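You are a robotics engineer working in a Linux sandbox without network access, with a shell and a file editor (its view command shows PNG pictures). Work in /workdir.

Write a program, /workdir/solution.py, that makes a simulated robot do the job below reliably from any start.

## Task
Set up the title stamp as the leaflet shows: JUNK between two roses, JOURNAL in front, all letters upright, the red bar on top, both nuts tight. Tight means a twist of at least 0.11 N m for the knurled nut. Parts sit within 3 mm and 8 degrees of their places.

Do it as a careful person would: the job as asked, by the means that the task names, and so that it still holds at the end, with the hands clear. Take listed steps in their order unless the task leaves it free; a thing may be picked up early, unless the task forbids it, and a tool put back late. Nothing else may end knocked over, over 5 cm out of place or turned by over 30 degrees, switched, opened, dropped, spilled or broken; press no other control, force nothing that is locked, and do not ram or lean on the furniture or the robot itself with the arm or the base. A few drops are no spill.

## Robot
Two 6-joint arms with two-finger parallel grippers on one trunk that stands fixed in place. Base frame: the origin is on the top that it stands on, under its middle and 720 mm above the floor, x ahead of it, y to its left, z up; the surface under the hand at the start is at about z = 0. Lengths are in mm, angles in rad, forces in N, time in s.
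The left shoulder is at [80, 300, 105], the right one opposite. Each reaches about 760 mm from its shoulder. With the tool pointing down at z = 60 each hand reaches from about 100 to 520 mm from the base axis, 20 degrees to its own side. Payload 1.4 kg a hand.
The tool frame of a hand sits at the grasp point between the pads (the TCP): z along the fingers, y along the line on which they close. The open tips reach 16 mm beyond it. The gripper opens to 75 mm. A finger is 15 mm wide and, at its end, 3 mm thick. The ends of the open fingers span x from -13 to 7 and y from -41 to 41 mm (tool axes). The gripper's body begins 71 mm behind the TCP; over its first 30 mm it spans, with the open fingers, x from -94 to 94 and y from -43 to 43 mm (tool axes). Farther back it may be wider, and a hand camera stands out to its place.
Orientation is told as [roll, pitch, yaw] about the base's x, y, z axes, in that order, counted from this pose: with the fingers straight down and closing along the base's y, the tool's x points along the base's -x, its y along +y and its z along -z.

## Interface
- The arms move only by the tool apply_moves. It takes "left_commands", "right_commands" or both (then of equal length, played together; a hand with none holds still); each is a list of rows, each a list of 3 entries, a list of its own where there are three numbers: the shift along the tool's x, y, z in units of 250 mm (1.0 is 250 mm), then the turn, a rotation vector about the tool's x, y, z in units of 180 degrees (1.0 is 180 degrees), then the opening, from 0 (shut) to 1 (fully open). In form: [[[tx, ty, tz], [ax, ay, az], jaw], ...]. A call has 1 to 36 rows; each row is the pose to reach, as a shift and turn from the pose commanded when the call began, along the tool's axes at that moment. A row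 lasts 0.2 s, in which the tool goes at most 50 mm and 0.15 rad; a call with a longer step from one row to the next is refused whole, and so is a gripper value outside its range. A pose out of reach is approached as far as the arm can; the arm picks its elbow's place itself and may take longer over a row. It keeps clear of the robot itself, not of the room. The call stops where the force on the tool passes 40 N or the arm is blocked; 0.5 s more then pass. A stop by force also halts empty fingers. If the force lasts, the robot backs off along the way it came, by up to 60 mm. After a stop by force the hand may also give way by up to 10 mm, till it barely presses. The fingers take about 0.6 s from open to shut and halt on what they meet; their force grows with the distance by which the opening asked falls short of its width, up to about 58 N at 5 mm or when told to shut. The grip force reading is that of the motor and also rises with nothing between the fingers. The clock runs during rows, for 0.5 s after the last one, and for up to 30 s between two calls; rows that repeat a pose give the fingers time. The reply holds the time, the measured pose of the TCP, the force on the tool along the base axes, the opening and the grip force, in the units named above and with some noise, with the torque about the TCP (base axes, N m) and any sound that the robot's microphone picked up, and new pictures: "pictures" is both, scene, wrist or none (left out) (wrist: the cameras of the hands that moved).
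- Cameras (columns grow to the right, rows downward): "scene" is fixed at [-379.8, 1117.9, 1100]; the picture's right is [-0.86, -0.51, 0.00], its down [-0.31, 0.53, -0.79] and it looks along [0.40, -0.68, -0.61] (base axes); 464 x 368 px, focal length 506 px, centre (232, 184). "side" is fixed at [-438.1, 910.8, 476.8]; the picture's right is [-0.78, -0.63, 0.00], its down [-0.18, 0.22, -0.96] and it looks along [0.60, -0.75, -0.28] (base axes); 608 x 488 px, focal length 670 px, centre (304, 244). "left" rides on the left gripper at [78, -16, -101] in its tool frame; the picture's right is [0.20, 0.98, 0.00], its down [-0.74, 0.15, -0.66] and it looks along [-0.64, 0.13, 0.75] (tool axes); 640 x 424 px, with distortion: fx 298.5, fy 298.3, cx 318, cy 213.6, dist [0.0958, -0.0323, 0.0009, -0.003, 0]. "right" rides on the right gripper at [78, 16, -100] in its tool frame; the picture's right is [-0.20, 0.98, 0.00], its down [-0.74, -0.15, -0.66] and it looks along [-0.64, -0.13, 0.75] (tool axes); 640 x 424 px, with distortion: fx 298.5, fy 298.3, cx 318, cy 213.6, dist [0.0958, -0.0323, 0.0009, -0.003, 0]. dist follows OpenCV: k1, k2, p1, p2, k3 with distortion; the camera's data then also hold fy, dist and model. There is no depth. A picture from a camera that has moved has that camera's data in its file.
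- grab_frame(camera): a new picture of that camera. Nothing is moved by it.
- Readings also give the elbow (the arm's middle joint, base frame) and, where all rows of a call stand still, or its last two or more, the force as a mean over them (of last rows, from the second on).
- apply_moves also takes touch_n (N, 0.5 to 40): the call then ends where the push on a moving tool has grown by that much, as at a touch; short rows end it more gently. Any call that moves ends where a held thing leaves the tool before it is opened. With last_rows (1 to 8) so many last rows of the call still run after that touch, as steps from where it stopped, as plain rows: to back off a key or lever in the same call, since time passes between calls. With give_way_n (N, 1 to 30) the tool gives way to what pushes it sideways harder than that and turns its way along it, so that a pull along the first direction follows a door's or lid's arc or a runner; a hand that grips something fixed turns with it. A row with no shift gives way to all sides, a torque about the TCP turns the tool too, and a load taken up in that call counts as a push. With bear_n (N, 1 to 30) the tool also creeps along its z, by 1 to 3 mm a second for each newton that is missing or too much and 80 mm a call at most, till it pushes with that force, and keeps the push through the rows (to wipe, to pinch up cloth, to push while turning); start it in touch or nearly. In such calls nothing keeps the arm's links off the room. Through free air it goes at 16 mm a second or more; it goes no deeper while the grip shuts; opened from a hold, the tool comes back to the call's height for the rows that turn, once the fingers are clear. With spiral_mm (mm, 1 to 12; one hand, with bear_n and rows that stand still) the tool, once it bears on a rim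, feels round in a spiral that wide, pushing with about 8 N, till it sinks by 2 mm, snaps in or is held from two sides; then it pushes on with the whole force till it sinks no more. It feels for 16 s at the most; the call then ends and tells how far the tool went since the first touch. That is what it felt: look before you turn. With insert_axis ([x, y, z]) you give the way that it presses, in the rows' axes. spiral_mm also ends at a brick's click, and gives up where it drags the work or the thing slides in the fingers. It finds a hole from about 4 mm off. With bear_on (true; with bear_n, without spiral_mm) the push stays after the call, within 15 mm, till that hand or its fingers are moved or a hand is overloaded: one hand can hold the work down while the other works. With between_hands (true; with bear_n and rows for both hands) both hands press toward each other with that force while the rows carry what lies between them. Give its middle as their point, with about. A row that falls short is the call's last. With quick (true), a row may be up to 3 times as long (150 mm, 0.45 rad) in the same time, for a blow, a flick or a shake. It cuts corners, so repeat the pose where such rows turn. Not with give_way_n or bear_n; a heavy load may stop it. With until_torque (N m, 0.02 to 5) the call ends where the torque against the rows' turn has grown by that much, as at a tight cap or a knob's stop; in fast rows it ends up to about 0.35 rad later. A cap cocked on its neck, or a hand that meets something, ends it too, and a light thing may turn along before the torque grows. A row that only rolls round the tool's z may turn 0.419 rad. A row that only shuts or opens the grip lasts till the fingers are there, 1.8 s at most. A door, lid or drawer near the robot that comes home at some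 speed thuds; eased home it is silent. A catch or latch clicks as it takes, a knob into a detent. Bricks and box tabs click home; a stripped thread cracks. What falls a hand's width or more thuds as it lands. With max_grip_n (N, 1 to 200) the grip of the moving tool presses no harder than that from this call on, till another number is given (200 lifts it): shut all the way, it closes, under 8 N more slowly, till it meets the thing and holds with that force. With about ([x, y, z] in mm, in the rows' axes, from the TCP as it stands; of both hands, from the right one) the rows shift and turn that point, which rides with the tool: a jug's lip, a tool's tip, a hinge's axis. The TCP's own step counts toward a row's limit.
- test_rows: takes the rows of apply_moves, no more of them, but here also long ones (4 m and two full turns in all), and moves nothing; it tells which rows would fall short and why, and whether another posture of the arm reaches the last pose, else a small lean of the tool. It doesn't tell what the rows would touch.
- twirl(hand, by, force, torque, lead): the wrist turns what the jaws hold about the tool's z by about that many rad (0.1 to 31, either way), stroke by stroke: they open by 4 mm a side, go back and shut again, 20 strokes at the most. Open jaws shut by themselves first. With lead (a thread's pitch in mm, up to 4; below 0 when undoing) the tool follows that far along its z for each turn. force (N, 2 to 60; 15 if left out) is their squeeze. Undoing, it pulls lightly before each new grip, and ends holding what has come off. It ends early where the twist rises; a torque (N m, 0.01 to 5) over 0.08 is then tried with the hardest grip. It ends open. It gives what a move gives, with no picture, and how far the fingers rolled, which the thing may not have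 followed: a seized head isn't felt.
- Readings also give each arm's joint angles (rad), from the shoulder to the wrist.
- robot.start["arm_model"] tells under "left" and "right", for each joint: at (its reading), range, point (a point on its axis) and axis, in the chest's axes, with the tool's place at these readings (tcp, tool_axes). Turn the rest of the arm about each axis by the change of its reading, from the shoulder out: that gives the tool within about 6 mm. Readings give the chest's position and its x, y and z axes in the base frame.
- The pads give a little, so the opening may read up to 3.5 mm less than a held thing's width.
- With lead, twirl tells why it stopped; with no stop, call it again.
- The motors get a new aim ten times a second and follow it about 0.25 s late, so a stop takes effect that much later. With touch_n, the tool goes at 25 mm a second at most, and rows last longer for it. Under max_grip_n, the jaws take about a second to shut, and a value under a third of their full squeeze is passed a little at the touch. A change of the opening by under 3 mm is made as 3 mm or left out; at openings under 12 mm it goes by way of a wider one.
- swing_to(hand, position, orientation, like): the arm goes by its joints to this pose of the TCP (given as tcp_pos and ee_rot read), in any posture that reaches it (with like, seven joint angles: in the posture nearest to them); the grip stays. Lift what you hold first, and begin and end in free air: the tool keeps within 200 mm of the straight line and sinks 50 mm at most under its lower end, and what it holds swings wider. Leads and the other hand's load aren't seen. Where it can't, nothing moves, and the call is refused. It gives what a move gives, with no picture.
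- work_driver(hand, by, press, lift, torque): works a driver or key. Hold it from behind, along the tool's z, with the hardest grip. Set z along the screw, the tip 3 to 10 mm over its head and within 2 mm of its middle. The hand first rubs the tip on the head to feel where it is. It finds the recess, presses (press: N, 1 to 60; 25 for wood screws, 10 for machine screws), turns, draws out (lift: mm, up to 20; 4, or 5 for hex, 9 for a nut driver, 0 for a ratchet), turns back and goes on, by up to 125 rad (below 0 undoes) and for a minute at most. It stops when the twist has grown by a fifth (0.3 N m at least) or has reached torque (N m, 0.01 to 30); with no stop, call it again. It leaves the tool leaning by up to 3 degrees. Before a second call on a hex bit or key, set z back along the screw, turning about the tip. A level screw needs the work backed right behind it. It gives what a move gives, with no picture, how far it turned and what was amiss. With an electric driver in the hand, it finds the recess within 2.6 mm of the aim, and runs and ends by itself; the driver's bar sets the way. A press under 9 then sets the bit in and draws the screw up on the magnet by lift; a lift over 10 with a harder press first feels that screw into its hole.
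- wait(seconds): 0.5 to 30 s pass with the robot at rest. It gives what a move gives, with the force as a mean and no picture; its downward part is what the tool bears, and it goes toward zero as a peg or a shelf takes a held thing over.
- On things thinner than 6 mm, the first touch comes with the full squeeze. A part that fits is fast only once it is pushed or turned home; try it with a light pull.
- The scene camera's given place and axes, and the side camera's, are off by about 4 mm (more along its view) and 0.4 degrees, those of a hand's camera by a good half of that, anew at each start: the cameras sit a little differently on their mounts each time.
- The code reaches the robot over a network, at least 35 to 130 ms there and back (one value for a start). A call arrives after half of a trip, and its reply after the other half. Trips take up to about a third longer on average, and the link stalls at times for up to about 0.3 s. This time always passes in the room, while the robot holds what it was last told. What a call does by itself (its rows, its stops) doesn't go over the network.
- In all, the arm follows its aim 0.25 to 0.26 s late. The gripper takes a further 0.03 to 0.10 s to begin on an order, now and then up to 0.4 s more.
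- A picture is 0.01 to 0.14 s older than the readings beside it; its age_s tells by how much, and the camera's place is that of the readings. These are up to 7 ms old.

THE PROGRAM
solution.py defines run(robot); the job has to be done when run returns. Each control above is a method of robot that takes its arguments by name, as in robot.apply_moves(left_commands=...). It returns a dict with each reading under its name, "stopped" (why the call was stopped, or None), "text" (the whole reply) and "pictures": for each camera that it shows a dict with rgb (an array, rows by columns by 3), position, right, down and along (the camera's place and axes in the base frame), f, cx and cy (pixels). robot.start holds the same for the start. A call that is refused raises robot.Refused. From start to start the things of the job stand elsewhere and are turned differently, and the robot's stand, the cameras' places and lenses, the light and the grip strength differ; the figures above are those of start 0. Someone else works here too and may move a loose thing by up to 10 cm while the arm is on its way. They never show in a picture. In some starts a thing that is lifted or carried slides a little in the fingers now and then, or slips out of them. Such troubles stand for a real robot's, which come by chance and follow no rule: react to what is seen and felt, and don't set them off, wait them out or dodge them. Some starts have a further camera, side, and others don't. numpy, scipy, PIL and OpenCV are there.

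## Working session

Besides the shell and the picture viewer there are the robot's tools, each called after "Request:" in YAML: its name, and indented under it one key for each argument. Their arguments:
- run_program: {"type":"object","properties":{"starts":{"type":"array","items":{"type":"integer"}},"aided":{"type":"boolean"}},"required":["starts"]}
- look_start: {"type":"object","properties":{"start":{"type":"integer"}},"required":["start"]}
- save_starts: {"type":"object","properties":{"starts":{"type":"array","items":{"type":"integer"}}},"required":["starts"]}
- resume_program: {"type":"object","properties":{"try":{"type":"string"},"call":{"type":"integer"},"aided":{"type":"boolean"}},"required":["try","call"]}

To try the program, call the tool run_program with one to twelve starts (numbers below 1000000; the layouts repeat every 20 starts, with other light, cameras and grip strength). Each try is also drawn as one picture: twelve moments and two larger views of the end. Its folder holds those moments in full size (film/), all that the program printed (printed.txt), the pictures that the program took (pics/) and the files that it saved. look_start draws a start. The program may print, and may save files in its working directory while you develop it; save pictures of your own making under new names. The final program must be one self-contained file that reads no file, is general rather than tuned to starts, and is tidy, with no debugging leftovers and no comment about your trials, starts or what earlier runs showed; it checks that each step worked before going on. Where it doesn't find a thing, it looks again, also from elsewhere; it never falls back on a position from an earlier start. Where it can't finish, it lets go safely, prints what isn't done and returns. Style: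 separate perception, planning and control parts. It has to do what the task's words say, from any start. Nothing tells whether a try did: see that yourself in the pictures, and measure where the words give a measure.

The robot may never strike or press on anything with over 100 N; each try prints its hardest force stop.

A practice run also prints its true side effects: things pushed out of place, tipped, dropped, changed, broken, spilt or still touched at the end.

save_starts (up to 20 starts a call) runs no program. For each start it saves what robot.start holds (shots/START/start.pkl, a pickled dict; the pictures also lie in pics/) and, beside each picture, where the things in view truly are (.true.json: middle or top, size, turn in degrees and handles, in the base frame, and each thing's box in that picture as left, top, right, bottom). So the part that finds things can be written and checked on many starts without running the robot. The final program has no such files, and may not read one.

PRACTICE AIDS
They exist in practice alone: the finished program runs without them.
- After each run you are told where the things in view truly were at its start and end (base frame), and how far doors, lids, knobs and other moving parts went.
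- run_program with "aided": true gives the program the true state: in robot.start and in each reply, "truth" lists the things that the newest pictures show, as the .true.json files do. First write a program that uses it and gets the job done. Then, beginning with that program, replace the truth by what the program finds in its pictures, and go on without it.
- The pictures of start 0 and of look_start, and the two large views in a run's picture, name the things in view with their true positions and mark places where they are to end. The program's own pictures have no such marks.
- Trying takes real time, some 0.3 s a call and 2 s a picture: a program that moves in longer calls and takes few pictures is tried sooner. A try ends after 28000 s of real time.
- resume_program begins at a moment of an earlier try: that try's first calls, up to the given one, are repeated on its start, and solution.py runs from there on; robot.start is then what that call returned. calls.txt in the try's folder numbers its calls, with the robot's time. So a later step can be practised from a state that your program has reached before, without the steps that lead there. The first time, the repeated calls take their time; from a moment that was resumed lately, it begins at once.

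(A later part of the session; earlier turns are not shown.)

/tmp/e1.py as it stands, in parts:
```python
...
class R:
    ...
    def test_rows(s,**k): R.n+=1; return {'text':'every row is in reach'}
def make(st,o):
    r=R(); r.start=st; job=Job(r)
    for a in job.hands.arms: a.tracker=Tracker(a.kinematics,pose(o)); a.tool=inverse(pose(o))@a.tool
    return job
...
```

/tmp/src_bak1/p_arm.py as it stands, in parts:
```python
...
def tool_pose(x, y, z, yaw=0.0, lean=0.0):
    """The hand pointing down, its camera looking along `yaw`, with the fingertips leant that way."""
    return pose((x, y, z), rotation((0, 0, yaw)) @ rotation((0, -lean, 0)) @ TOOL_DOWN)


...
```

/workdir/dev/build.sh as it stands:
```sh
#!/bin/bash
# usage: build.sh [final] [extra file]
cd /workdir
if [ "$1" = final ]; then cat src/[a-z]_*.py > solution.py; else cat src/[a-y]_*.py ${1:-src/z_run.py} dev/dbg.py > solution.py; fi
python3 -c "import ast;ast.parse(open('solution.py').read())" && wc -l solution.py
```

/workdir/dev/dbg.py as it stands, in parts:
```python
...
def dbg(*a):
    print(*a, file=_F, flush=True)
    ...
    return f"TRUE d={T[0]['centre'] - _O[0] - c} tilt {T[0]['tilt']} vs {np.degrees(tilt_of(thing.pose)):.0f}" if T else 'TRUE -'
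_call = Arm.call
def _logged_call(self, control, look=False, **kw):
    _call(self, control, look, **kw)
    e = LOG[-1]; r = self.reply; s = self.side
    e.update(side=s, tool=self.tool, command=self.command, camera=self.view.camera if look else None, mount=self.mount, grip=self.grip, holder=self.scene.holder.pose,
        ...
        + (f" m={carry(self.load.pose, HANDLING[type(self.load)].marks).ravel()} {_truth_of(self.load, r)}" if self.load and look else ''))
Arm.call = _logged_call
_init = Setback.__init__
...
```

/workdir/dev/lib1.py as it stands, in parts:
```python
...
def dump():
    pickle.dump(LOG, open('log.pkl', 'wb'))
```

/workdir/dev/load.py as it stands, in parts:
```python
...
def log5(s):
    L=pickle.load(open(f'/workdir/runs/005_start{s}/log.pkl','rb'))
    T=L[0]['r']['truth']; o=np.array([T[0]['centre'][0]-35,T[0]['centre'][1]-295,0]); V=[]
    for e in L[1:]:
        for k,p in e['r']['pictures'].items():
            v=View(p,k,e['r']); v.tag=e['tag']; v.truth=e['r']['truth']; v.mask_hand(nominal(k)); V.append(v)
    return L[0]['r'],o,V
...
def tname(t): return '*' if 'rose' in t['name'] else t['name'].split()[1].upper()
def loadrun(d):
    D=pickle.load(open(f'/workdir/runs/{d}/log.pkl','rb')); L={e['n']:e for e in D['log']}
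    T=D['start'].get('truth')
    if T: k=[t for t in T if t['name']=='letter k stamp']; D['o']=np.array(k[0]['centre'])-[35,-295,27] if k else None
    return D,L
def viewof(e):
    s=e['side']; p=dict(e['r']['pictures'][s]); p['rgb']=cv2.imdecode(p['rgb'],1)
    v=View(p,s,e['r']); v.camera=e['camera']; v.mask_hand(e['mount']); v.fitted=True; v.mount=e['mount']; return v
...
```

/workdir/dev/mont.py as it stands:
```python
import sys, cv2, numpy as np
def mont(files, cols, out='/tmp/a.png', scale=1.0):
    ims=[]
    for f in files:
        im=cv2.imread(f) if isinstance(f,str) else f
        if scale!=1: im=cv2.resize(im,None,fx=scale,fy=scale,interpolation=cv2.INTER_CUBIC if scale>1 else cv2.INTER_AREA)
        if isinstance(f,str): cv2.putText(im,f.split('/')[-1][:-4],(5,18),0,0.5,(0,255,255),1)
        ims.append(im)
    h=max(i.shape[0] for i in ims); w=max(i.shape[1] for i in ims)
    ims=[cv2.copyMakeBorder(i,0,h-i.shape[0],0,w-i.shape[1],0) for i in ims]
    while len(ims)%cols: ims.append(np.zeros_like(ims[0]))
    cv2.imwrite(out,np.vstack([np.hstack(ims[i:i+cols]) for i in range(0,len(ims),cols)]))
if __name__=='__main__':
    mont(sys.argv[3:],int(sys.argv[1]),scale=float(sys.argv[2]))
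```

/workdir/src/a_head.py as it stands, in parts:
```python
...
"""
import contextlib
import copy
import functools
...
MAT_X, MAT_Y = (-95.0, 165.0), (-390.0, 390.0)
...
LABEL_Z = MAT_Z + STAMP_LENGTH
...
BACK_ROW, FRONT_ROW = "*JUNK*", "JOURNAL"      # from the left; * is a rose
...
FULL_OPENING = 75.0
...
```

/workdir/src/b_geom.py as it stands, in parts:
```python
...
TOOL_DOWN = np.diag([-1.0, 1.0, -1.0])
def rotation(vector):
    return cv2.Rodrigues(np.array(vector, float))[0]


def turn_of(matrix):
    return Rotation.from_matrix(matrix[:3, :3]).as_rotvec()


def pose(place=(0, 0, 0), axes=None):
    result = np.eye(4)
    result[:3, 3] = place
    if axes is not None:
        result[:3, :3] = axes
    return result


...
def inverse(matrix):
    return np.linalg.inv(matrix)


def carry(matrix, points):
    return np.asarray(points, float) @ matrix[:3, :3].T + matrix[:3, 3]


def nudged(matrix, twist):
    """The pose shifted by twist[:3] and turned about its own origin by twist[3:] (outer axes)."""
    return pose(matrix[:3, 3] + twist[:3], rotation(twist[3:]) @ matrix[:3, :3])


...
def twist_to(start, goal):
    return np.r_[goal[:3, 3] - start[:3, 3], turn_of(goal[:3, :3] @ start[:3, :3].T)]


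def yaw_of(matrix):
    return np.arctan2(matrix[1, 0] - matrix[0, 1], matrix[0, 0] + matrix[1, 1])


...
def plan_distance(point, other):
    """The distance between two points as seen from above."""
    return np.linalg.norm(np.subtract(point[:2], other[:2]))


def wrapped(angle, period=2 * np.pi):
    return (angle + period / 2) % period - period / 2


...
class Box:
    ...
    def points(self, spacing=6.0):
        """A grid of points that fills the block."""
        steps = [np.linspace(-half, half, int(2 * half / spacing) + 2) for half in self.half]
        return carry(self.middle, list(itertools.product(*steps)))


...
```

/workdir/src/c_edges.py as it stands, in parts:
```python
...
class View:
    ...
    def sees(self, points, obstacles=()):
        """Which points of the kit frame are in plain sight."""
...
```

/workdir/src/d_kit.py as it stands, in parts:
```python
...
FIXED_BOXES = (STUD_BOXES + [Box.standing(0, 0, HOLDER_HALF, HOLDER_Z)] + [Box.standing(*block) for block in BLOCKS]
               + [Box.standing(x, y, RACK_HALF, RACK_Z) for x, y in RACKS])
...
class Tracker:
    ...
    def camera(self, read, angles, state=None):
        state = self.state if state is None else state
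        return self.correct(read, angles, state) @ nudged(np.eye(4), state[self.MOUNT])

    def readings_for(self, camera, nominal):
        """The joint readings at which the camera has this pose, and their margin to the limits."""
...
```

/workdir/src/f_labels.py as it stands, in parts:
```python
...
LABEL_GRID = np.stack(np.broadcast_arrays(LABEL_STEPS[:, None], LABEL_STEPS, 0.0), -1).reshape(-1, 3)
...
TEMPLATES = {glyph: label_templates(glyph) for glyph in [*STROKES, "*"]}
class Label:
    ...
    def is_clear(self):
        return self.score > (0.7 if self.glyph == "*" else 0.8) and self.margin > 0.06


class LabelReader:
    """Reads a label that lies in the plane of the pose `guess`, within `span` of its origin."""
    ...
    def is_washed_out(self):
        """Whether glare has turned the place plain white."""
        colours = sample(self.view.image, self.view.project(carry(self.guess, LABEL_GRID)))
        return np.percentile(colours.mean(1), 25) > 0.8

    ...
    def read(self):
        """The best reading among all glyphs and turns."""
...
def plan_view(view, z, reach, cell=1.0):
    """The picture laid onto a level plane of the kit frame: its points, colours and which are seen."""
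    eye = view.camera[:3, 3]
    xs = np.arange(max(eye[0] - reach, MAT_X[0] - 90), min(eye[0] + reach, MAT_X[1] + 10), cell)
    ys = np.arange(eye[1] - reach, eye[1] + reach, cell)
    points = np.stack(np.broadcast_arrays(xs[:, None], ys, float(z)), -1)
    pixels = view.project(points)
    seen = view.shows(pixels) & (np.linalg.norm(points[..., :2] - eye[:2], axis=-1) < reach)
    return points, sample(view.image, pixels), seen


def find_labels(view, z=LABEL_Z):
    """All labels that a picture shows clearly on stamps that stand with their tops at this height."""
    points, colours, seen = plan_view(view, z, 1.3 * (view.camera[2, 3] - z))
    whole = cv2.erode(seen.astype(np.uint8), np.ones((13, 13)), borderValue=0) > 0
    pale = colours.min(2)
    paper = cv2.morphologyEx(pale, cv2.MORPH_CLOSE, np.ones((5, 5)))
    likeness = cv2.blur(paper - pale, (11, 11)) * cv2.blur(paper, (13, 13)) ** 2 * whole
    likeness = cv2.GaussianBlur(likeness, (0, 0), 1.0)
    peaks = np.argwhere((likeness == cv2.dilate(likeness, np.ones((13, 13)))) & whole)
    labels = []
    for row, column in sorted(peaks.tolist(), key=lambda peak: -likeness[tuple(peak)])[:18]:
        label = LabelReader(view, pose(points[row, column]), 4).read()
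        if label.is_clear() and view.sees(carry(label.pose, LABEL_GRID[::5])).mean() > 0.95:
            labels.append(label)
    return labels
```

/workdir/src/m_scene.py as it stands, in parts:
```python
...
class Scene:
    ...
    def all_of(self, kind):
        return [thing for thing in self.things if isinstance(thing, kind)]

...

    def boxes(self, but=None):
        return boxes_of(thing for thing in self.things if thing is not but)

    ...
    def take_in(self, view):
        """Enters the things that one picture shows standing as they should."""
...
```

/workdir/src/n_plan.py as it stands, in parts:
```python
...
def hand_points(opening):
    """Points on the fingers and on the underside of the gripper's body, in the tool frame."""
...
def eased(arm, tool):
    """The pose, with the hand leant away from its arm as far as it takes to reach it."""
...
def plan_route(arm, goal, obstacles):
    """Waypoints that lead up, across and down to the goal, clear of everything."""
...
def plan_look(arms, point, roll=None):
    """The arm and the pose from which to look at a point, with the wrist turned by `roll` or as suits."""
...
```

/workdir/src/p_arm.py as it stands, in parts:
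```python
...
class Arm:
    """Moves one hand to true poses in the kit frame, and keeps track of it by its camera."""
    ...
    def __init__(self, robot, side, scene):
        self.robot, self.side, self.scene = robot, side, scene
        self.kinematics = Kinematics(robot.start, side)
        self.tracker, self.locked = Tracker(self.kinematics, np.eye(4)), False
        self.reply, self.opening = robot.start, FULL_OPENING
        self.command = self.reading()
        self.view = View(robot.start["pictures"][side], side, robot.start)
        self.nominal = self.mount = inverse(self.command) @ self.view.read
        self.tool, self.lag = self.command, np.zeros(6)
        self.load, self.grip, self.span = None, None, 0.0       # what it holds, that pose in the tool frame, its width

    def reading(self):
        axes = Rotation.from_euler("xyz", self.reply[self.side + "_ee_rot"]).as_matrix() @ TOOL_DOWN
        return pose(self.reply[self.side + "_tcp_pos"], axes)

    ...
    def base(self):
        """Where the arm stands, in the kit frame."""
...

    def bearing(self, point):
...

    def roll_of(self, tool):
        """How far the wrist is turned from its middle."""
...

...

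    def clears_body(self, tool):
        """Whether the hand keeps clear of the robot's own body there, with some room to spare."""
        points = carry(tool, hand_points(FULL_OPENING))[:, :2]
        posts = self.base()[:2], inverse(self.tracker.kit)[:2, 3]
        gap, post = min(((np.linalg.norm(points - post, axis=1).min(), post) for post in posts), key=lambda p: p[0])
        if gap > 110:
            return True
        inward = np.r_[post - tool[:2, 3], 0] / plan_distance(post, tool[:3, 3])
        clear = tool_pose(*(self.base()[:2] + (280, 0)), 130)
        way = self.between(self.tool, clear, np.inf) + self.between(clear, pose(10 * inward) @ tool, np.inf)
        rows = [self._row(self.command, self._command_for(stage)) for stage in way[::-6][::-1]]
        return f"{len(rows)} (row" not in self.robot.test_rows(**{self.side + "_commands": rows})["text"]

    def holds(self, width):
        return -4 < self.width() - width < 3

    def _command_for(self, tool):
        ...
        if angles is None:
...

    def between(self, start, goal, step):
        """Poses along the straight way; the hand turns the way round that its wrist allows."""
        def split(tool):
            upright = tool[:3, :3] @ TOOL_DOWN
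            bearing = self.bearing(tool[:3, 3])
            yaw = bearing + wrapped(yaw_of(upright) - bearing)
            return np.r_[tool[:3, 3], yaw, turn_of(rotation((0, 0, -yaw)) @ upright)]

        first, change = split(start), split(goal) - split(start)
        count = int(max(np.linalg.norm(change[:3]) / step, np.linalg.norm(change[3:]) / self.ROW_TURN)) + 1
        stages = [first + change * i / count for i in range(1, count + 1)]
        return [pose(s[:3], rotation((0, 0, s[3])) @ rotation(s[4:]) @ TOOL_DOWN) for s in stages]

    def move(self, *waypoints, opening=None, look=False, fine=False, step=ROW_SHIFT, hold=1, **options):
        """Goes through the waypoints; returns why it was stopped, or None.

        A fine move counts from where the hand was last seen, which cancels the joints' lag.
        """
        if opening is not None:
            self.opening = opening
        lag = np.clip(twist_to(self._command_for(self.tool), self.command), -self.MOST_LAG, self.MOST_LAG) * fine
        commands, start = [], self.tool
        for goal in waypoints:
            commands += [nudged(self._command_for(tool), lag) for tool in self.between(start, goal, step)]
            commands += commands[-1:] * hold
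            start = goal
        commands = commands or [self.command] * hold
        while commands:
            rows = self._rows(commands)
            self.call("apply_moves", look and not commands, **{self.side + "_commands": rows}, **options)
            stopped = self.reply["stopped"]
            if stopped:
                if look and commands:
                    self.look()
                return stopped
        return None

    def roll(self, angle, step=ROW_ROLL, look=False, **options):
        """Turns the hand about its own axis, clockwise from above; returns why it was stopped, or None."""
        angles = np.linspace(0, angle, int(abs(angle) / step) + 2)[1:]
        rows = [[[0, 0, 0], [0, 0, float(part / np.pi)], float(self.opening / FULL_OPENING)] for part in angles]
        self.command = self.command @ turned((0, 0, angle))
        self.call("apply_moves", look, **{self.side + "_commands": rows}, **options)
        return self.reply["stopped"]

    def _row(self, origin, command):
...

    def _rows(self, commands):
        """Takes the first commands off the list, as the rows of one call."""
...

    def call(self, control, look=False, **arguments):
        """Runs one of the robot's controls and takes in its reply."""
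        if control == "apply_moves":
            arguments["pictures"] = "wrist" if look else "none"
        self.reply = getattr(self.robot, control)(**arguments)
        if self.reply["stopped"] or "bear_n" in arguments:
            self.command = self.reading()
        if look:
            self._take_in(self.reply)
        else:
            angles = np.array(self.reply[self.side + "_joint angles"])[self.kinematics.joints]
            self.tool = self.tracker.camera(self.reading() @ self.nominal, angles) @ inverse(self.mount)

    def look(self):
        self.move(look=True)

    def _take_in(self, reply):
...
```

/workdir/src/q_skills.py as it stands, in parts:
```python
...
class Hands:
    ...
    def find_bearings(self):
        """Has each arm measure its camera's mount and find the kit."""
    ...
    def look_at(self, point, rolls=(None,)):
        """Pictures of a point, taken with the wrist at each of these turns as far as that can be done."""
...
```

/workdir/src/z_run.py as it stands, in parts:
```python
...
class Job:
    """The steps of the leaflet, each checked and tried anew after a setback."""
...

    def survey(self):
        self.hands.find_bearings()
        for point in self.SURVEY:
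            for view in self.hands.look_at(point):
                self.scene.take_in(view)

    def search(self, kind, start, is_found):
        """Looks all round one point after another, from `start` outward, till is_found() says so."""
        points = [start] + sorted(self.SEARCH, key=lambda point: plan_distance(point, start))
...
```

View /tmp/a.png

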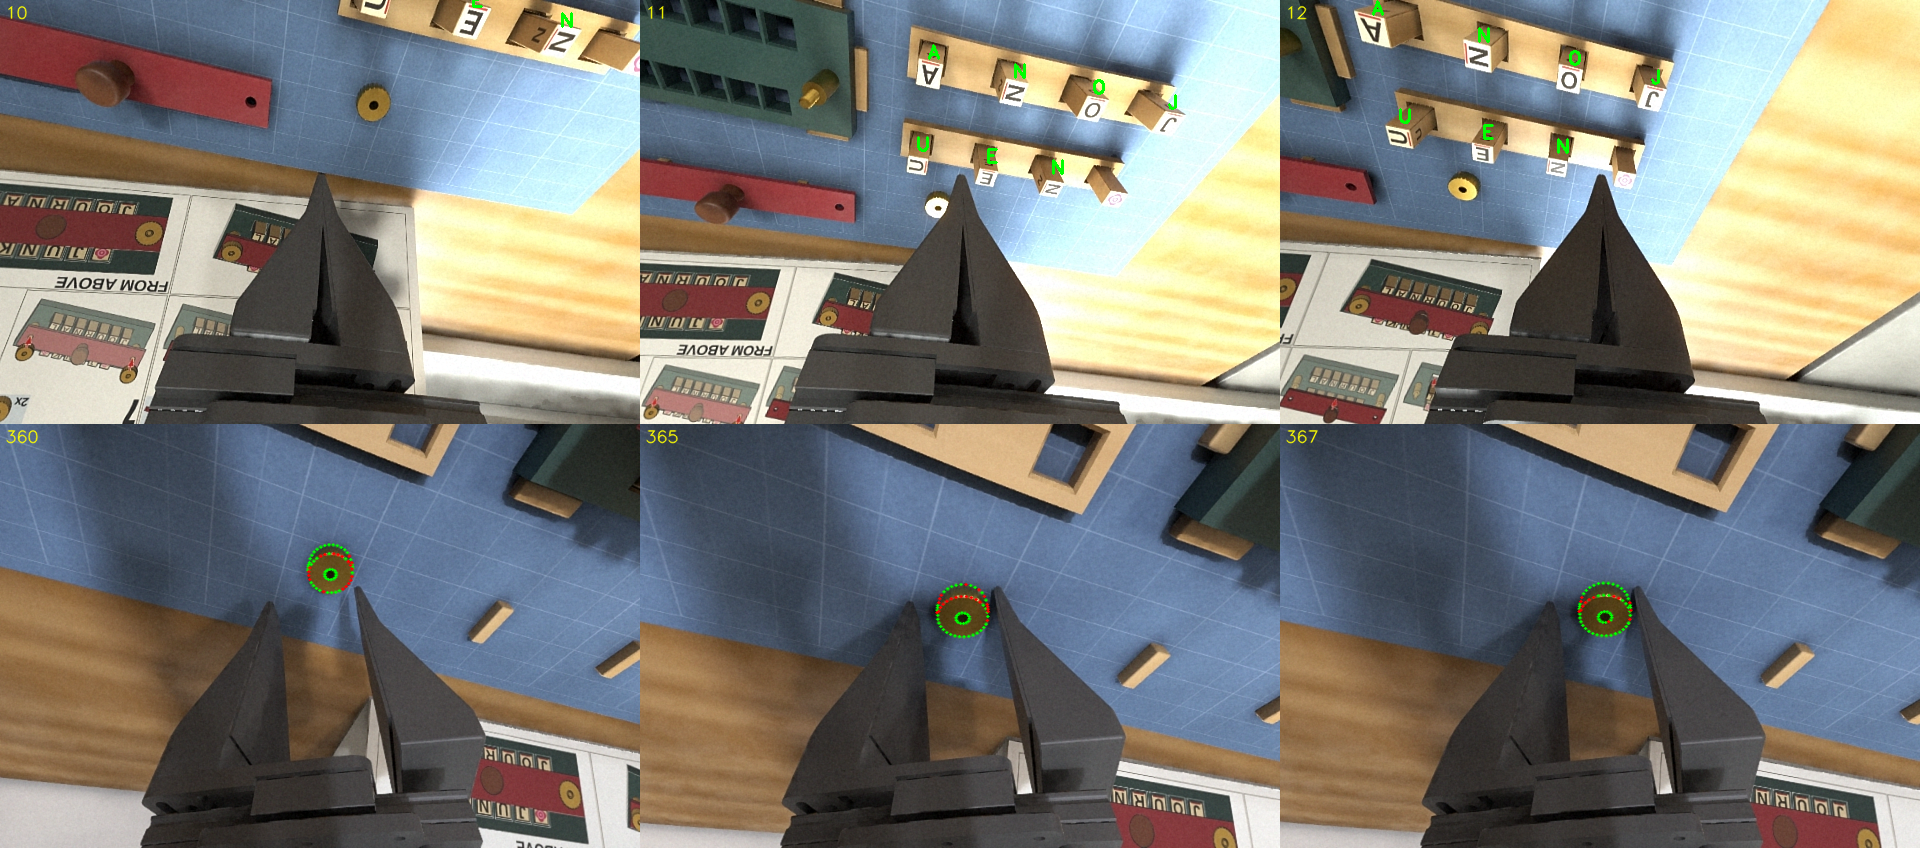

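```bash
cd /workdir; cat src/h_find.py | sed -n 1,209p; python3 - <<'E'
exec(open('/workdir/dev/load.py').read())
D,L=loadrun('020_start19')
for n in (11,12):
    v=viewof(L[n]); r=LabelReader(v,pose((35,295,48)),4); l=r.read(); print(n,l.glyph,l.score,l.margin,l.pose[:3,3],r.is_washed_out())
    TE=TEMPLATES['*']; 
    import builtins
    src=open('/workdir/src/f_labels.py').read()
    pts=carry(l.pose,LABEL_GRID)
E
```

```text
# ======================================================================================
# Perception: finding the loose things
# ======================================================================================

def red_cue(colours):
    """How much each pixel looks like the bar's paint or a stamp's rubber, from 0 to 1."""
    red, green, blue = np.moveaxis(np.log(colours + 0.03), -1, 0)
    return np.clip((red - 1.5 * green + 0.5 * blue - 0.2) / 0.3, 0, 1)


def brass_cue(colours):
    return np.clip((np.log((colours[..., 1] + 0.03) / (colours[..., 2] + 0.03)) - 0.5) / 0.25, 0, 1)


def wood_cue(colours):
    warmth = np.log((colours[..., 0] + 0.03) / (colours[..., 2] + 0.03))
    return np.clip((warmth + 0.15) / 0.25, 0, 1) * (1 - red_cue(colours))


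def cue_at(views, cue, points, obstacles):
    """The mean of a cue at each point over the views that show it; 0.5 where none does."""
    seen = np.array([view.sees(points, obstacles) for view in views])
    values = np.array([cue(sample(view.image, view.project(points))) for view in views])
    return ((seen * values).sum(0) + 0.05) / (seen.sum(0) + 0.1)


def find_spots(views, cue, blur, known):
    """The points, best first, at which the cue shows in several views, outside the known boxes."""
    centre = np.mean([carry(view.camera, (0, -60, 200)) for view in views], axis=0)
    steps = np.arange(-170, 171, 2.5)
    grid = np.stack(np.meshgrid(centre[0] + steps, centre[1] + steps, np.arange(4.0, 66, 3), indexing="ij"), -1)
    votes = []
    for view in views:
        image = cue(view.image) * view.free
        for box in known:
            corners = view.project(Box(box.middle, box.half + 1).points(np.inf))
            cv2.fillConvexPoly(image, cv2.convexHull(np.round(corners).astype(np.int32)), 0)
        pixels = view.project(grid)
        votes.append(sample(cv2.GaussianBlur(image, (0, 0), blur), pixels) * view.shows(pixels))
    agreed = np.sum(votes, axis=0) - np.max(votes, axis=0)
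    peaks = (agreed == ndimage.maximum_filter(agreed, (7, 7, 9))) & (agreed > 0.12)
    return [point for point in grid[peaks][np.argsort(-agreed[peaks])] if point[0] < EASEL_X]


def leaning_poses(place, tilts, count, rolls=(0,)):
    """Poses at a place with z tilted by these angles, each way round; y is level where the roll is 0."""
    return [pose(place, rotation((0, 0, yaw)) @ rotation((0, tilt, 0)) @ rotation((0, 0, roll)))
            for tilt in np.radians(tilts) for roll in np.radians(rolls)
            for yaw in np.linspace(0, 2 * np.pi, 1 + int(count * np.sin(tilt)), endpoint=False)]


def depth_in(points, obstacles):
    """How deep each of the points lies in an obstacle; negative where it is free."""
    return -np.min([box.distance(points) for box in obstacles], axis=0)


def best_fit(views, guesses, prior, obstacles, merit):
    """Fits each guess of a thing to the views; returns the best one, refined, or None if it is poor."""
    def fitted(thing, covariance):
        fit = fit_lying(views, thing, covariance, obstacles)
        thing = thing.moved_to(fit.pose)
        inside = depth_in(np.concatenate([box.points() for box in thing.boxes()]), obstacles + GROUND).max()
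        return fit.support * merit(thing) - 0.05 * max(0, abs(inside) - 1) - 3 / (fit.count + 1), thing

    fits = sorted((fitted(guess, prior) for guess in guesses), key=lambda entry: -entry[0])
    score, thing = max((fitted(thing, prior / 5) for _, thing in fits[:4]), key=lambda entry: entry[0])
    return thing if score > 0.5 else None


def settled(thing, obstacles):
    """A thing that stands about upright, set straight on what is under it."""
    if thing.is_upright():
        thing.pose = level_pose(*thing.pose[:3, 3], yaw_of(thing.pose))
        foot = carry(thing.pose, (0, 0, 2 * thing.MIDDLE[2]))
        tops = np.array([MAT_Z] + [box.top for box in obstacles + GROUND if box.distance(foot) < 3])
        gap = min(tops - foot[2], key=abs)
        thing.pose[2, 3] += gap * (abs(gap) < 3.5)
    return thing


def fit_fallen_stamp(views, spot, obstacles):
    """The stamp with something red of it near this point, or None."""
    core = np.array([(x, y, z) for z in np.linspace(-34, -4, 6) for x, y in itertools.product((3, -3), repeat=2)])
    normals = np.repeat([(1, 0, 0), (-1, 0, 0), (0, 1, 0), (0, -1, 0), (0, 0, -1), (0, 0, -1)], 3, axis=0)
    rubber = normals * (6.5, 6.5, 1) + (0, 0, 1.2 - STAMP_LENGTH) + np.cross(normals, (1, 1, 1)) * np.tile(
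        [[-3], [0], [3]], (6, 1)) * (1, 1, 0)

    def redness(place):
        points, total = carry(place, rubber), 0.0
        for view in views:
            toward = ((carry(inverse(place), view.camera[:3, 3]) - rubber) * normals).sum(1) > 40
            total += (red_cue(sample(view.image, view.project(points))) - 0.3) @ (toward & view.sees(points, obstacles))
        return total

    def either_way(place):
        return place, place @ pose((0, 0, RUBBER_THICK - STAMP_LENGTH)) @ turned((0, np.pi, 0))

    def merit(stamp):
        wood = cue_at(views, wood_cue, carry(stamp.pose, core), obstacles).mean()
        return wood * np.clip(0.75 + max(map(redness, either_way(stamp.pose))) / 12, 0, 1)

    places = [place @ pose((0, 0, STAMP_LENGTH - 1))
              for place in leaning_poses(spot - (0, 0, 2), range(10, 171, 20), 23, (0, 30, -30))]
    points = np.array([carry(place, core) for place in places])
    costs = (0.15 * np.maximum(0, depth_in(points, obstacles + GROUND).max(1) - 1)
             - cue_at(views, wood_cue, points, obstacles).mean(1)
             + [0.05 * abs(place[2, 2]) + 0.2 * abs(place[2, 1]) for place in places])
    guesses = [Stamp(places[i]) for i in np.argsort(costs)[:36]]
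    stamp = best_fit(views, guesses, spread(2.5, (7, 7, 10)), obstacles, merit)
    return stamp and Stamp(max(either_way(stamp.pose), key=redness))


def standing_stamps(views, obstacles):
    """The stamps whose labels show in two of the views, at whatever height they stand."""
    sightings = [(view.camera[:3, 3], label) for view in views for z in (LABEL_Z, LABEL_Z + 13)
                 for label in find_labels(view, z)]
    pairs = []
    for (eye, label), (other_eye, other) in itertools.combinations(sightings, 2):
        if label.glyph == other.glyph and np.linalg.norm(eye - other_eye) > 30:
            ray = label.pose[:3, 3] - eye
            (step, _), gap = nearest_approach(eye, ray, other_eye, other.pose[:3, 3] - other_eye)
            place = pose(eye + step * ray, label.pose[:3, :3])
            if gap < 1.5 and LABEL_Z - 9 < place[2, 3] < LABEL_Z + 20:
                pairs.append((label.score + other.score, Stamp(place, label.glyph)))
    return [settled(stamp, obstacles) for _, stamp in sorted(pairs, key=lambda pair: -pair[0])]


def find_stamps(views, known):
    """The stamps, standing or fallen, that several views show besides the known things."""
    found = []
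    for stamp in standing_stamps(views, FIXED_BOXES):
        if depth_in(stamp.middle(), known + boxes_of(found) + GROUND) < -3:
            found.append(stamp)
    for spot in find_spots(views, red_cue, 2, known + boxes_of(found))[:5]:
        if depth_in(spot, boxes_of(found) + [TABLE]) < -4:
            found += filter(None, [fit_fallen_stamp(views, spot, FIXED_BOXES + known + boxes_of(found))])
    return found


def flat_nuts(view, obstacles):
    """The nuts that lie flat on the mat."""
    z = MAT_Z + NUT_HEIGHT
    points, colours, seen = plan_view(view, z, 1.1 * (view.camera[2, 3] - z))
    radius = np.hypot(*np.mgrid[-15:16, -15:16])
    shape = np.float32((radius > NUT_HOLE_R) & (radius < NUT_R))
    brass = np.pad(colours @ np.float32((0.3, 1, -0.5)), 15, mode="edge")
    likeness = cv2.matchTemplate(brass, shape, cv2.TM_CCOEFF_NORMED) * cv2.erode(np.uint8(seen), np.ones((13, 13)))
    nuts = []
    for row, column in np.argwhere((likeness == cv2.dilate(likeness, np.ones((15, 15)))) & (likeness > 0.45)):
        fit = fit_lying([view], Nut(pose(points[row, column])), spread((1.5, 1.5, 0.01), 0.01), obstacles)
        if fit.count >= 36 and fit.support > 0.6 and fit.met[fit.edges[:, 9] == DARK].sum() >= 10:
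            nuts.append(Nut(fit.pose))
    return nuts


def find_nuts(views, known):
    """The nuts that several views show besides the known things, however they lie."""
    ring = [(8 * np.cos(angle), 8 * np.sin(angle), -NUT_HEIGHT / 2) for angle in np.arange(8) * np.pi / 4]
    obstacles, found = FIXED_BOXES + known, []

    def merit(nut):
        return min(1.0, 0.8 + cue_at(views, brass_cue, carry(nut.pose, ring), obstacles).mean())

    spots = find_spots(views, brass_cue, 6, known + STUD_BOXES)[:3]
    for spot in spots + [nut.middle() for view in views for nut in flat_nuts(view, obstacles)]:
        if depth_in(spot, known + boxes_of(found) + [TABLE]) < -2:
            guesses = [Nut(place @ pose(-np.array(Nut.MIDDLE))) for place in leaning_poses(spot, (0, 28, 56, 84), 13)]
            found += filter(None, [best_fit(views, guesses, spread(3, (9, 9, 0.01)), obstacles, merit)])
    return [settled(nut, obstacles) for nut in found]


def red_strip(view):
    """The level pose, with y along it, of the patch of red that is most like the bar; None if there is none."""
    cell = 2.0
    points, colours, seen = plan_view(view, BAR_RESTING_Z - 2, 1.3 * view.camera[2, 3], cell)
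    red, green, blue = np.moveaxis(colours + 0.02, -1, 0)
    is_red = (red > 1.2 * np.maximum(green, blue)) & (red - green > 2.5 * (green - blue)) & seen
    if is_red.sum() < 200:
        return None
    evidence = np.pad(np.float32(is_red - 0.4) * seen, 55).astype(np.float32)
    steps = np.arange(-55, 56) * cell
    guesses = []
    for yaw in np.radians(np.arange(-90, 90, 3)):
        across = np.abs(np.cos(yaw) * steps[:, None] + np.sin(yaw) * steps) - BAR_HALF[0]
        along = np.abs(np.cos(yaw) * steps - np.sin(yaw) * steps[:, None]) - BAR_HALF[1]
        outside = np.maximum(across, along)
        shape = np.float32(outside < 0) - np.float32((outside > 2) & (outside < 8))
        _, score, _, (column, row) = cv2.minMaxLoc(cv2.matchTemplate(evidence, shape, cv2.TM_CCORR))
        guesses.append((score, level_pose(*points[row, column], yaw)))
    return max(guesses, key=lambda guess: guess[0])[1]


def find_bars(views, known):
    """The bar, in a list, if the views show enough of it. One view will do only while it lies about flat."""
    rolls = (0, 15, -15) + (40, -40, 102, -102, 127, -127) * (len(views) > 1)
    strips = [strip for strip in map(red_strip, views) if strip is not None]
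    guesses = [Bar(strip @ turned((0, roll, 0))) for strip in strips for roll in np.radians(rolls)]

    def merit(bar):
        ends = carry(bar.pose, [(0, STUD_Y, 0), (0, -STUD_Y, 0)])
        return float(any(view.sees(ends).any() for view in views))

    bar = guesses and best_fit(views, guesses, spread((4, 5, 4), (3, 8, 2)), FIXED_BOXES + known, merit)
    return [bar] if bar else []


FINDERS = {Stamp: find_stamps, Bar: find_bars, Nut: find_nuts}


11 * 0.7928444 0.38865238 [ 35.15 295.22  48.  ] True
12 * 0.8148556 0.46107066 [ 35.22 295.07  48.  ] True
```

```bash
cd /workdir; cat > /tmp/f3.py <<'E'
# rank of the true labels among the candidates, by several measures
exec(open('/workdir/dev/load.py').read())
import os
if not os.path.exists('/tmp/surv.pkl'):
    S=[]
    for d in sorted(glob.glob('/workdir/runs/020_start*')+glob.glob('/workdir/runs/014_start*')):
        D,L=loadrun(os.path.basename(d))
        for n,e in L.items():
            if n<14 and e.get('camera') is not None and n>3 and e['tool'][2,3]>110:
                e=dict(e); e['o']=D['o']; e['d']=os.path.basename(d); S.append(e)
    pickle.dump(S,open('/tmp/surv.pkl','wb'))
S=pickle.load(open('/tmp/surv.pkl','rb')); print(len(S))
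def peaks_of(l,whole):
    l=cv2.GaussianBlur(l*whole,(0,0),1.0); p=np.argwhere((l==cv2.dilate(l,np.ones((13,13))))&whole); return np.array(sorted(p.tolist(),key=lambda q:-l[tuple(q)]))
R=[]
for e in S:
    v=viewof(e); z=LABEL_Z; points,colours,seen=plan_view(v,z,1.3*(v.camera[2,3]-z))
    whole=cv2.erode(seen.astype(np.uint8),np.ones((13,13)),borderValue=0)>0
    pale=colours.min(2); paper=cv2.morphologyEx(pale,cv2.MORPH_CLOSE,np.ones((5,5)))
    a=cv2.blur(paper-pale,(11,11))*cv2.blur(paper,(13,13))**2
    inner=cv2.blur(paper,(11,11)); outer=(cv2.blur(paper,(23,23))*529-cv2.blur(paper,(15,15))*225)/304
    b=inner-outer
    c=(cv2.blur(paper-pale,(11,11))+0.03)*np.maximum(b,0)*inner
    P=[peaks_of(x,whole) for x in (a,b,c)]
    for t in e['r'].get('truth') or []:
        if 'stamp' not in t['name']: continue
        p=np.array(t['centre'])-e['o']; i=np.round(p[:2]-points[0,0,:2]).astype(int)
        if not(0<=i[0]<whole.shape[0] and 0<=i[1]<whole.shape[1] and whole[tuple(i)]): continue
        l=LabelReader(v,pose((*p[:2],z)),2).read()
        if not(l.is_clear() and v.sees(carry(l.pose,LABEL_GRID[::5])).mean()>.95): continue
        rk=[]
        for q in P:
            k=np.nonzero(np.abs(q-i).max(1)<=4)[0]; rk.append(k[0] if len(k) else 99)
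        R.append(rk+[tname(t)=='*'])
R=np.array(R); print(len(R))
for j in range(3): print(j,[(R[:,j]>=k).sum() for k in (8,10,12,18,99)])
print('a12|b10',((R[:,0]>=12)&(R[:,1]>=10)).sum(),'a12|c10',((R[:,0]>=12)&(R[:,2]>=10)).sum(),'b10|c10',((R[:,1]>=10)&(R[:,2]>=10)).sum())
E
OMP_NUM_THREADS=1 python3 /tmp/f3.py
```

```text
142
440
0 [np.int64(18), np.int64(7), np.int64(7), np.int64(7), np.int64(7)]
1 [np.int64(18), np.int64(8), np.int64(5), np.int64(1), np.int64(1)]
2 [np.int64(4), np.int64(0), np.int64(0), np.int64(0), np.int64(0)]
a12|b10 1 a12|c10 0 b10|c10 0
```

```bash
cd /workdir; python3 - <<'E'
def sub(p,a,b,c=1):
    s=open(p).read(); assert s.count(a)>=1,(p,a); open(p,'w').write(s.replace(a,b))
sub('src/f_labels.py',"""    likeness = cv2.blur(paper - pale, (11, 11)) * cv2.blur(paper, (13, 13)) ** 2 * whole
    likeness = cv2.GaussianBlur(likeness, (0, 0), 1.0)
""","""    inside = cv2.blur(paper, (11, 11))
    around = (23 ** 2 * cv2.blur(paper, (23, 23)) - 15 ** 2 * cv2.blur(paper, (15, 15))) / (23 ** 2 - 15 ** 2)
    likeness = (cv2.blur(paper - pale, (11, 11)) + 0.03) * np.maximum(inside - around, 0) * inside
    likeness = cv2.GaussianBlur(likeness * whole, (0, 0), 1.0)
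""")
sub('src/f_labels.py',"[:18]:","[:15]:")
sub('src/f_labels.py',"""    xs = np.arange(max(eye[0] - reach, MAT_X[0] - 90), min(eye[0] + reach, MAT_X[1] + 10), cell)
""","""    middle = np.clip(eye[0], *MAT_X)
    xs = np.arange(max(middle - reach, MAT_X[0] - 90), min(middle + reach, MAT_X[1] + 10), cell)
""")
s=open('src/p_arm.py').read()
a=s.index("    def clears_body"); b=s.index("    def holds(")
s=s[:a]+'''    def clears_body(self, tool):
        """Whether the hand keeps clear of the robot's own body there, with some room to spare."""
        points = carry(tool, hand_points(FULL_OPENING))[:, :2]
        posts = self.base()[:2], inverse(self.tracker.kit)[:2, 3]
        gap, post = min(((np.linalg.norm(points - post, axis=1).min(), post) for post in posts), key=lambda p: p[0])
        key = tuple(np.round(tool[:3] * (10, 10, 10, 0.25)).flat)
        if gap < 110 and key not in self.tested:
            inward = np.r_[post - tool[:2, 3], 0] / plan_distance(post, tool[:3, 3])
            clear = tool_pose(*(self.base()[:2] + (280, 0)), 130)
            way = self.between(self.tool, clear, np.inf) + self.between(clear, pose(10 * inward) @ tool, np.inf)
            rows = [self._row(self.command, self._command_for(stage)) for stage in way[::-6][::-1]]
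            verdict = self.robot.test_rows(**{self.side + "_commands": rows})["text"]
            self.tested[key] = f"{len(rows)} (row" not in verdict
        return self.tested.get(key, True)

'''+s[b:]
a=s.index("    def between"); b=s.index("    def roll(")
s=s[:a]+'''    def between(self, start, goal, step):
        """Poses along the straight way; the hand turns the way round that its wrist allows."""
        def split(tool):
            upright = tool[:3, :3] @ TOOL_DOWN
            return np.r_[tool[:3, 3], self.roll_of(tool), turn_of(upright @ rotation((0, 0, -yaw_of(upright))))]

        def joined(stage):
            return nudged(tool_pose(*stage[:3], self.bearing(stage) + stage[3]), np.r_[0, 0, 0, stage[4:]])

        first, change = split(start), split(goal) - split(start)
        turn = max(np.linalg.norm(change[3:]), np.linalg.norm(twist_to(start, goal)[3:]))
        count = int(max(np.linalg.norm(change[:3]) / step, turn / self.ROW_TURN)) + 1
        return [joined(first + change * i / count) for i in range(1, count + 1)]

    def move(self, *waypoints, opening=None, look=False, fine=False, step=ROW_SHIFT, hold=1, **options):
        """Goes through the waypoints; returns why it was stopped, or None.

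        A fine move counts from where the hand was last seen, which cancels the joints' lag. Any other
        ends in free air, where the reading shows how far the reckoning of the command has strayed.
        """
        if opening is not None:
            self.opening = opening
        lag = np.clip(twist_to(self._command_for(self.tool), self.command), -self.MOST_LAG, self.MOST_LAG) * fine
        commands, start = [], self.tool
        for goal in waypoints:
            *way, last = self.between(start, goal, step)
            way = way if fine else [eased(self, tool) for tool in way]
            commands += [nudged(self._command_for(tool), lag) for tool in way + [last] * (1 + hold)]
            start = goal
        commands = commands or [self.command] * hold
        while commands:
            rows = self._rows(commands)
            stopped = self.call("apply_moves", look and not commands, **{self.side + "_commands": rows}, **options)
            if stopped:
                if look and commands:
                    self.look()
                return stopped
        if waypoints and not fine:
            self.command = nudged(self.command, 0.4 * twist_to(self.command, self.reading()))
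        return None

'''+s[b:]
s=s.replace('''        self.call("apply_moves", look, **{self.side + "_commands": rows}, **options)
        return self.reply["stopped"]
''','''        return self._play(rows, look, options)
''')
s=s.replace('''self.call("apply_moves", look and not commands, **{self.side + "_commands": rows}, **options)''','''self._play(rows, look and not commands, options)''')
a=s.index("    def call("); b=s.index("    def look(")
s=s[:a]+'''    def _play(self, rows, look, options):
        """Has the robot play the rows and takes in its reply; returns why it stopped short, or None."""
        self.reply = self.robot.apply_moves(**{self.side + "_commands": rows}, pictures="wrist" if look else "none",
                                            **options)
        stopped = self.reply["stopped"] or ("the place is out of reach" if "out of reach" in self.reply["text"] else None)
        if stopped or "bear_n" in options:
            self.command = self.reading()
        if look:
            self._take_in(self.reply)
        else:
            angles = np.array(self.reply[self.side + "_joint angles"])[self.kinematics.joints]
            self.tool = self.tracker.camera(self.reading() @ self.nominal, angles) @ inverse(self.mount)
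        return stopped

'''+s[b:]
s=s.replace("""        self.tool, self.lag = self.command, np.zeros(6)
""","""        self.tool, self.tested = self.command, {}
""")
open('src/p_arm.py','w').write(s)
sub('dev/dbg.py',"""_call = Arm.call
def _logged_call(self, control, look=False, **kw):
    _call(self, control, look, **kw)
""","""_call = Arm._play
def _logged_call(self, rows, look, kw):
    res = _call(self, rows, look, kw)
""")
sub('dev/dbg.py',"""Arm.call = _logged_call""","""    return res
Arm._play = _logged_call""")
E
grep -n "\.call(\|\.lag\b" src/*.py exp/*.py | head; grep -n "would touch\|itself" -r runs/*/dbg.txt | head -5 | cut -c1-300; cat /tmp/e1.py
```

```text
exp/drop.py:22:        arm.call('apply_moves', True, **{arm.side + '_commands': rows})
exp/flip.py:23:        arm.call('apply_moves', True, **{arm.side + '_commands': rows})
# offline planning test: normal job
exec(open('/workdir/dev/load.py').read())
exec(open('/workdir/src/z_run.py').read())
class R:
    n=0
    def test_rows(s,**k): R.n+=1; return {'text':'every row is in reach'}
def make(st,o):
    r=R(); r.start=st; job=Job(r)
    for a in job.hands.arms: a.tracker=Tracker(a.kinematics,pose(o)); a.tool=inverse(pose(o))@a.tool
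    return job
if __name__=='__main__':
  for s in map(int,sys.argv[1:]):
    st=pickle.load(open(f'/workdir/shots/{s}/start.pkl','rb')); T=log5(s)[0]['truth']; o=log5(s)[1]; job=make(st,o)
    for t in T:
        c=np.array(t['centre'])-o; yaw=np.radians(t['yaw']+90)
        if 'stamp' in t['name']: job.scene.things.append(Stamp(level_pose(c[0],c[1],48,yaw),tname(t)))
        elif 'bar' in t['name']: job.scene.things.append(Bar(level_pose(c[0],c[1],c[2]-12,yaw)))
        elif 'nut' in t['name']: job.scene.things.append(Nut(level_pose(c[0],c[1],17,0)))
    out=[]; t0=time.time(); R.n=0
    def transfer(p):
        pick=p.thing.pose@p.grasp.pose; put=p.seat.goal(p.index)@p.grasp.pose
        out.append(f"{str(p.thing)[-1] if 'rose' not in str(p.thing) else '*'}{'' if p.seat.depth else '~'}{p.arm.side[0]}{np.degrees(p.arm.roll_of(pick)):.0f}/{np.degrees(slant_of(pick)):.0f}:{p.cost:.0f}")
        p.thing.pose=p.seat.goal(p.index)
    job.hands.transfer=transfer; job.scene.locate=lambda *a:True; job.hands.tighten=lambda *a:None; job.hands.look_at=lambda *a:[0]; Nut.locate_on_stud=lambda *a:True
    for p in job.pockets: job.set_stamp(p)
    job.set_bar(); job.set_nut(82); job.set_nut(-82)
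    looks=[(p,r) for p in Job.SURVEY+Job.SEARCH for r in (None,)+Job.ALL_ROUND if plan_look(job.hands.arms,p,r) is None]
    print('layout',s,o,f'{time.time()-t0:.0f}s tests {R.n}',*out,'no look:',looks)
```

```bash
cd /workdir; python3 - <<'E'
def sub(p,a,b,c=1):
    s=open(p).read(); assert s.count(a)>=1,(p,a); open(p,'w').write(s.replace(a,b))
sub('src/z_run.py','''    def survey(self):
        self.hands.find_bearings()
        for point in self.SURVEY:
            for view in self.hands.look_at(point):
                self.scene.take_in(view)
''','''    def survey(self):
        """Looks the kit over, and again from other sides while a part hasn't been seen."""
        self.hands.find_bearings()
        for roll, point in itertools.product((None, *self.ALL_ROUND[::2]), self.SURVEY):
            if roll is None or not self.scene.is_complete():
                for view in self.hands.look_at(point, [roll]):
                    self.scene.take_in(view)
''')
sub('src/m_scene.py','''    def boxes(self, but=None):''','''    def is_complete(self):
        """Whether all the parts of the title stamp have been seen."""
        glyphs = collections.Counter(stamp.glyph for stamp in self.all_of(Stamp))
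        return not collections.Counter(BACK_ROW + FRONT_ROW) - glyphs and self.all_of(Bar) and self.all_of(Nut)[1:]

    def boxes(self, but=None):''')
sub('src/a_head.py','import contextlib\n','import collections\nimport contextlib\n')
sub('src/p_arm.py','''        stopped = self.reply["stopped"] or ("the place is out of reach" if "out of reach" in self.reply["text"] else None)
''','''        stopped = "the place is out of reach" if "out of reach" in self.reply["text"] else self.reply["stopped"]
''')
E
cat > /tmp/f4.py <<'E'
# offline: are all routes between look poses in reach all the way?
src=open('/tmp/e1.py').read(); exec(src[:src.index("if __name__")])
for s in (0,12,6):
    st=pickle.load(open(f'/workdir/shots/{s}/start.pkl','rb')); o=log5(s)[1]; job=make(st,o)
    looks=[plan_look(job.hands.arms,p,r) for p in Job.SURVEY+Job.SEARCH for r in Job.ALL_ROUND]; looks=[l for l in looks if l]
    rng=np.random.default_rng(0); worst=[]
    for k in range(150):
        (a,t0),(b,t1)=[looks[i] for i in rng.integers(len(looks),size=2)]
        if a is not b: continue
        a.tool=t0; start=t0; m=9
        for g in plan_route(a,t1,FIXED_BOXES):
            for t in a.between(start,g,42): m=min(m,a.tracker.readings_for(eased(a,t)@a.mount,a.nominal)[1])
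            start=g
        worst.append((round(m,3),t0[:2,3].round(),t1[:2,3].round()))
    worst.sort(key=lambda w:w[0]); print(s,len(looks),len(worst),worst[:3])
E
OMP_NUM_THREADS=1 python3 /tmp/f4.py; OMP_NUM_THREADS=1 python3 /tmp/e1.py 0 12 | cut -c1-400; dev/build.sh
```

```text
0 117 71 [(np.float64(0.041), array([   2., -266.]), array([ 45., -44.])), (np.float64(0.041), array([ 124., -230.]), array([ 52., -50.])), (np.float64(0.05), array([ -30., -315.]), array([ 121., -137.]))]
12 117 71 [(np.float64(0.074), array([107.,   5.]), array([-105.,   46.])), (np.float64(0.081), array([127., -50.]), array([ 123., -311.])), (np.float64(0.081), array([121., 132.]), array([101.,   4.]))]
6 117 80 [(np.float64(0.041), array([-29., 317.]), array([ 52., 140.])), (np.float64(0.041), array([126., 140.]), array([ 52., 140.])), (np.float64(0.044), array([121., 222.]), array([126., 140.]))]
layout 0 [275.  30.   0.] 5s tests 46 *l-6/0:1 Jr68/8:3 U~r80/0:7 Ul64/0:2 Nl22/0:1 Kr83/0:3 *r-36/0:2 Jl-8/0:1 Ol-83/0:2 U~l-64/0:7 Ul-26/0:1 Rr54/0:3 Nl6/0:1 Al-57/0:1 Lr63/0:2 rl40/0:2 tl-10/0:1 tr1/0:2 no look: []
layout 12 [225.  30.   0.] 5s tests 90 *l-7/0:1 Jr60/0:3 U~r-61/0:9 Ul73/0:2 Nl7/0:1 Kr81/0:3 *r47/0:2 Jl-101/0:2 Ol-81/0:1 U~l-58/0:6 Ul-18/0:1 Rr48/0:2 Nl29/0:6 Al-49/0:1 Lr57/0:2 rl45/0:2 tl-7/0:1 tr-3/0:1 no look: []
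2427 solution.py
```

```bash
cd /workdir; cat > /tmp/f5.py <<'E'
# the last strokes of each nut: true yaw of the nut, roll of the hand, torque
exec(open('/workdir/dev/load.py').read())
for d in sys.argv[1:]:
    D,L=loadrun(d); o=D['o']; N=sorted(L); last={}
    def nut(n,y):
        T=[t for t in L[n]['r'].get('truth') or [] if 'nut' in t['name'] and abs(t['centre'][1]-o[1]-y)<6]
        return (T[0]['yaw'],T[0]['centre'][2]) if T else None
    for n in N:
        e=L[n]
        if e['kw'].get('until_torque',0)>0.15:
            y=np.sign(e['tool'][1,3])*82; s=e['side']; out=[]
            ks=[k for k in N if k<=n and 'until_torque' in L[k]['kw']][-3:]
            for k in ks:
                pre=next(nut(j,y) for j in range(k,0,-1) if L[j].get('camera') is not None and nut(j,y)); post=next((nut(j,y) for j in range(k,N[-1]+1) if L[j].get('camera') is not None and nut(j,y)),(0,0))
                roll=np.degrees(wrapped(yaw_of(L[k-1]['tool']@pose(axes=TOOL_DOWN))-yaw_of(L[k]['tool']@pose(axes=TOOL_DOWN))+1.5)-1.5)
                out.append(f"hand {roll:.0f} nut {(pre[0]-post[0]+30)%360-30:.0f} T={L[k]['r'][s+'_torque'][2]:.2f}{'*' if L[k]['r']['stopped'] else ''}")
            print(d[4:],s[0],' | '.join(out),'z',post[1],[v for q,v in e['r'].items() if 'sound' in q])
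E
python3 /tmp/f5.py 019_start0 020_start{3,6,7,9,10,12,13,14,15,17,18}; python3 - <<'E'
exec(open('/workdir/dev/load.py').read())
D,L=loadrun('019_start0')
for n,e in L.items():
    if 'until_torque' in e['kw'] and e['r']['stopped']: print(n,e['r']['stopped'])
E
```

```text
start0 l hand -184 nut 175 T=0.04 | hand 48 nut 43 T=-0.09* | hand 1 nut 0 T=0.00* z 59.0 []
start0 r hand -183 nut 177 T=0.08 | hand 46 nut 22 T=0.00* | hand 2 nut 1 T=0.05* z 59.0 []
start3 l hand -183 nut 178 T=0.04 | hand 89 nut 66 T=-0.02* | hand 24 nut 16 T=-0.06* z 59.0 []
start3 r hand -183 nut 136 T=0.02 | hand -236 nut 109 T=-0.03* | hand 2 nut 2 T=0.02* z 59.0 []
start6 r hand -183 nut 182 T=0.05 | hand 21 nut 23 T=-0.01* | hand 22 nut 0 T=0.03* z 59.0 []
start6 r hand -185 nut 179 T=0.04* | hand 6 nut -11 T=-0.10* | hand 15 nut 13 T=-0.02* z 59.0 []
start7 l hand -183 nut 180 T=0.01 | hand 23 nut 21 T=-0.02* | hand 18 nut 0 T=0.01* z 59.0 []
start7 r hand -183 nut 179 T=0.00 | hand -185 nut 177 T=-0.01* | hand 3 nut 3 T=0.09* z 59.0 []
start9 l hand -183 nut 179 T=0.04 | hand 37 nut 39 T=0.01* | hand 1 nut 1 T=0.05* z 59.0 []
start9 r hand -183 nut 180 T=0.05 | hand 36 nut 38 T=-0.02* | hand 0 nut 1 T=0.04* z 59.0 []
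start10 l hand -184 nut 179 T=0.05 | hand 25 nut 26 T=0.00* | hand 23 nut 0 T=0.04* z 59.0 []
start10 r hand -183 nut 179 T=0.05 | hand 39 nut 37 T=0.02* | hand 0 nut 1 T=0.01* z 59.0 []
start12 l hand -183 nut 177 T=0.10 | hand 20 nut 18 T=-0.02* | hand 14 nut 0 T=-0.02* z 59.0 []
start12 r hand -183 nut 179 T=0.06 | hand 48 nut 53 T=-0.03* | hand 5 nut 0 T=0.02* z 59.0 []
start13 r hand -183 nut 162 T=0.04 | hand 53 nut 40 T=-0.01* | hand 5 nut 0 T=0.02* z 59.0 []
start13 r hand -183 nut 140 T=0.06 | hand -262 nut 71 T=0.03* | hand 5 nut 2 T=0.01* z 59.0 []
start14 l hand -183 nut 15 T=0.07 | hand 24 nut 0 T=-0.02* | hand 13 nut 0 T=0.03* z 59.0 []
start14 r hand -183 nut 179 T=0.03 | hand 28 nut 30 T=0.00* | hand 28 nut 0 T=0.02* z 59.0 []
start15 l hand -183 nut 177 T=0.08 | hand 69 nut 33 T=0.01* | hand 22 nut 2 T=-0.02* z 59.0 []
start15 r hand -183 nut 179 T=0.07 | hand 24 nut 22 T=0.06* | hand 18 nut 0 T=0.02* z 59.0 []
start17 l hand -184 nut 179 T=0.17 | hand -212 nut 14 T=-0.01* | hand 6 nut 0 T=0.04* z 59.0 []
start18 l hand -183 nut 171 T=0.06 | hand -252 nut 88 T=0.00* | hand 16 nut 0 T=0.02* z 59.0 []
start18 r hand -183 nut 180 T=0.05 | hand 50 nut 46 T=-0.11* | hand 1 nut 1 T=0.04* z 59.0 []
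343 stopped in row 4 (left hand): the torque grew by the amount asked; the commanded pose is now the measured one
348 stopped in row 4 (left hand): the torque grew by the amount asked; the commanded pose is now the measured one
426 stopped in row 3 (right hand): the torque grew by the amount asked; the commanded pose is now the measured one
431 stopped in row 5 (right hand): the torque grew by the amount asked; the commanded pose is now the measured one
```

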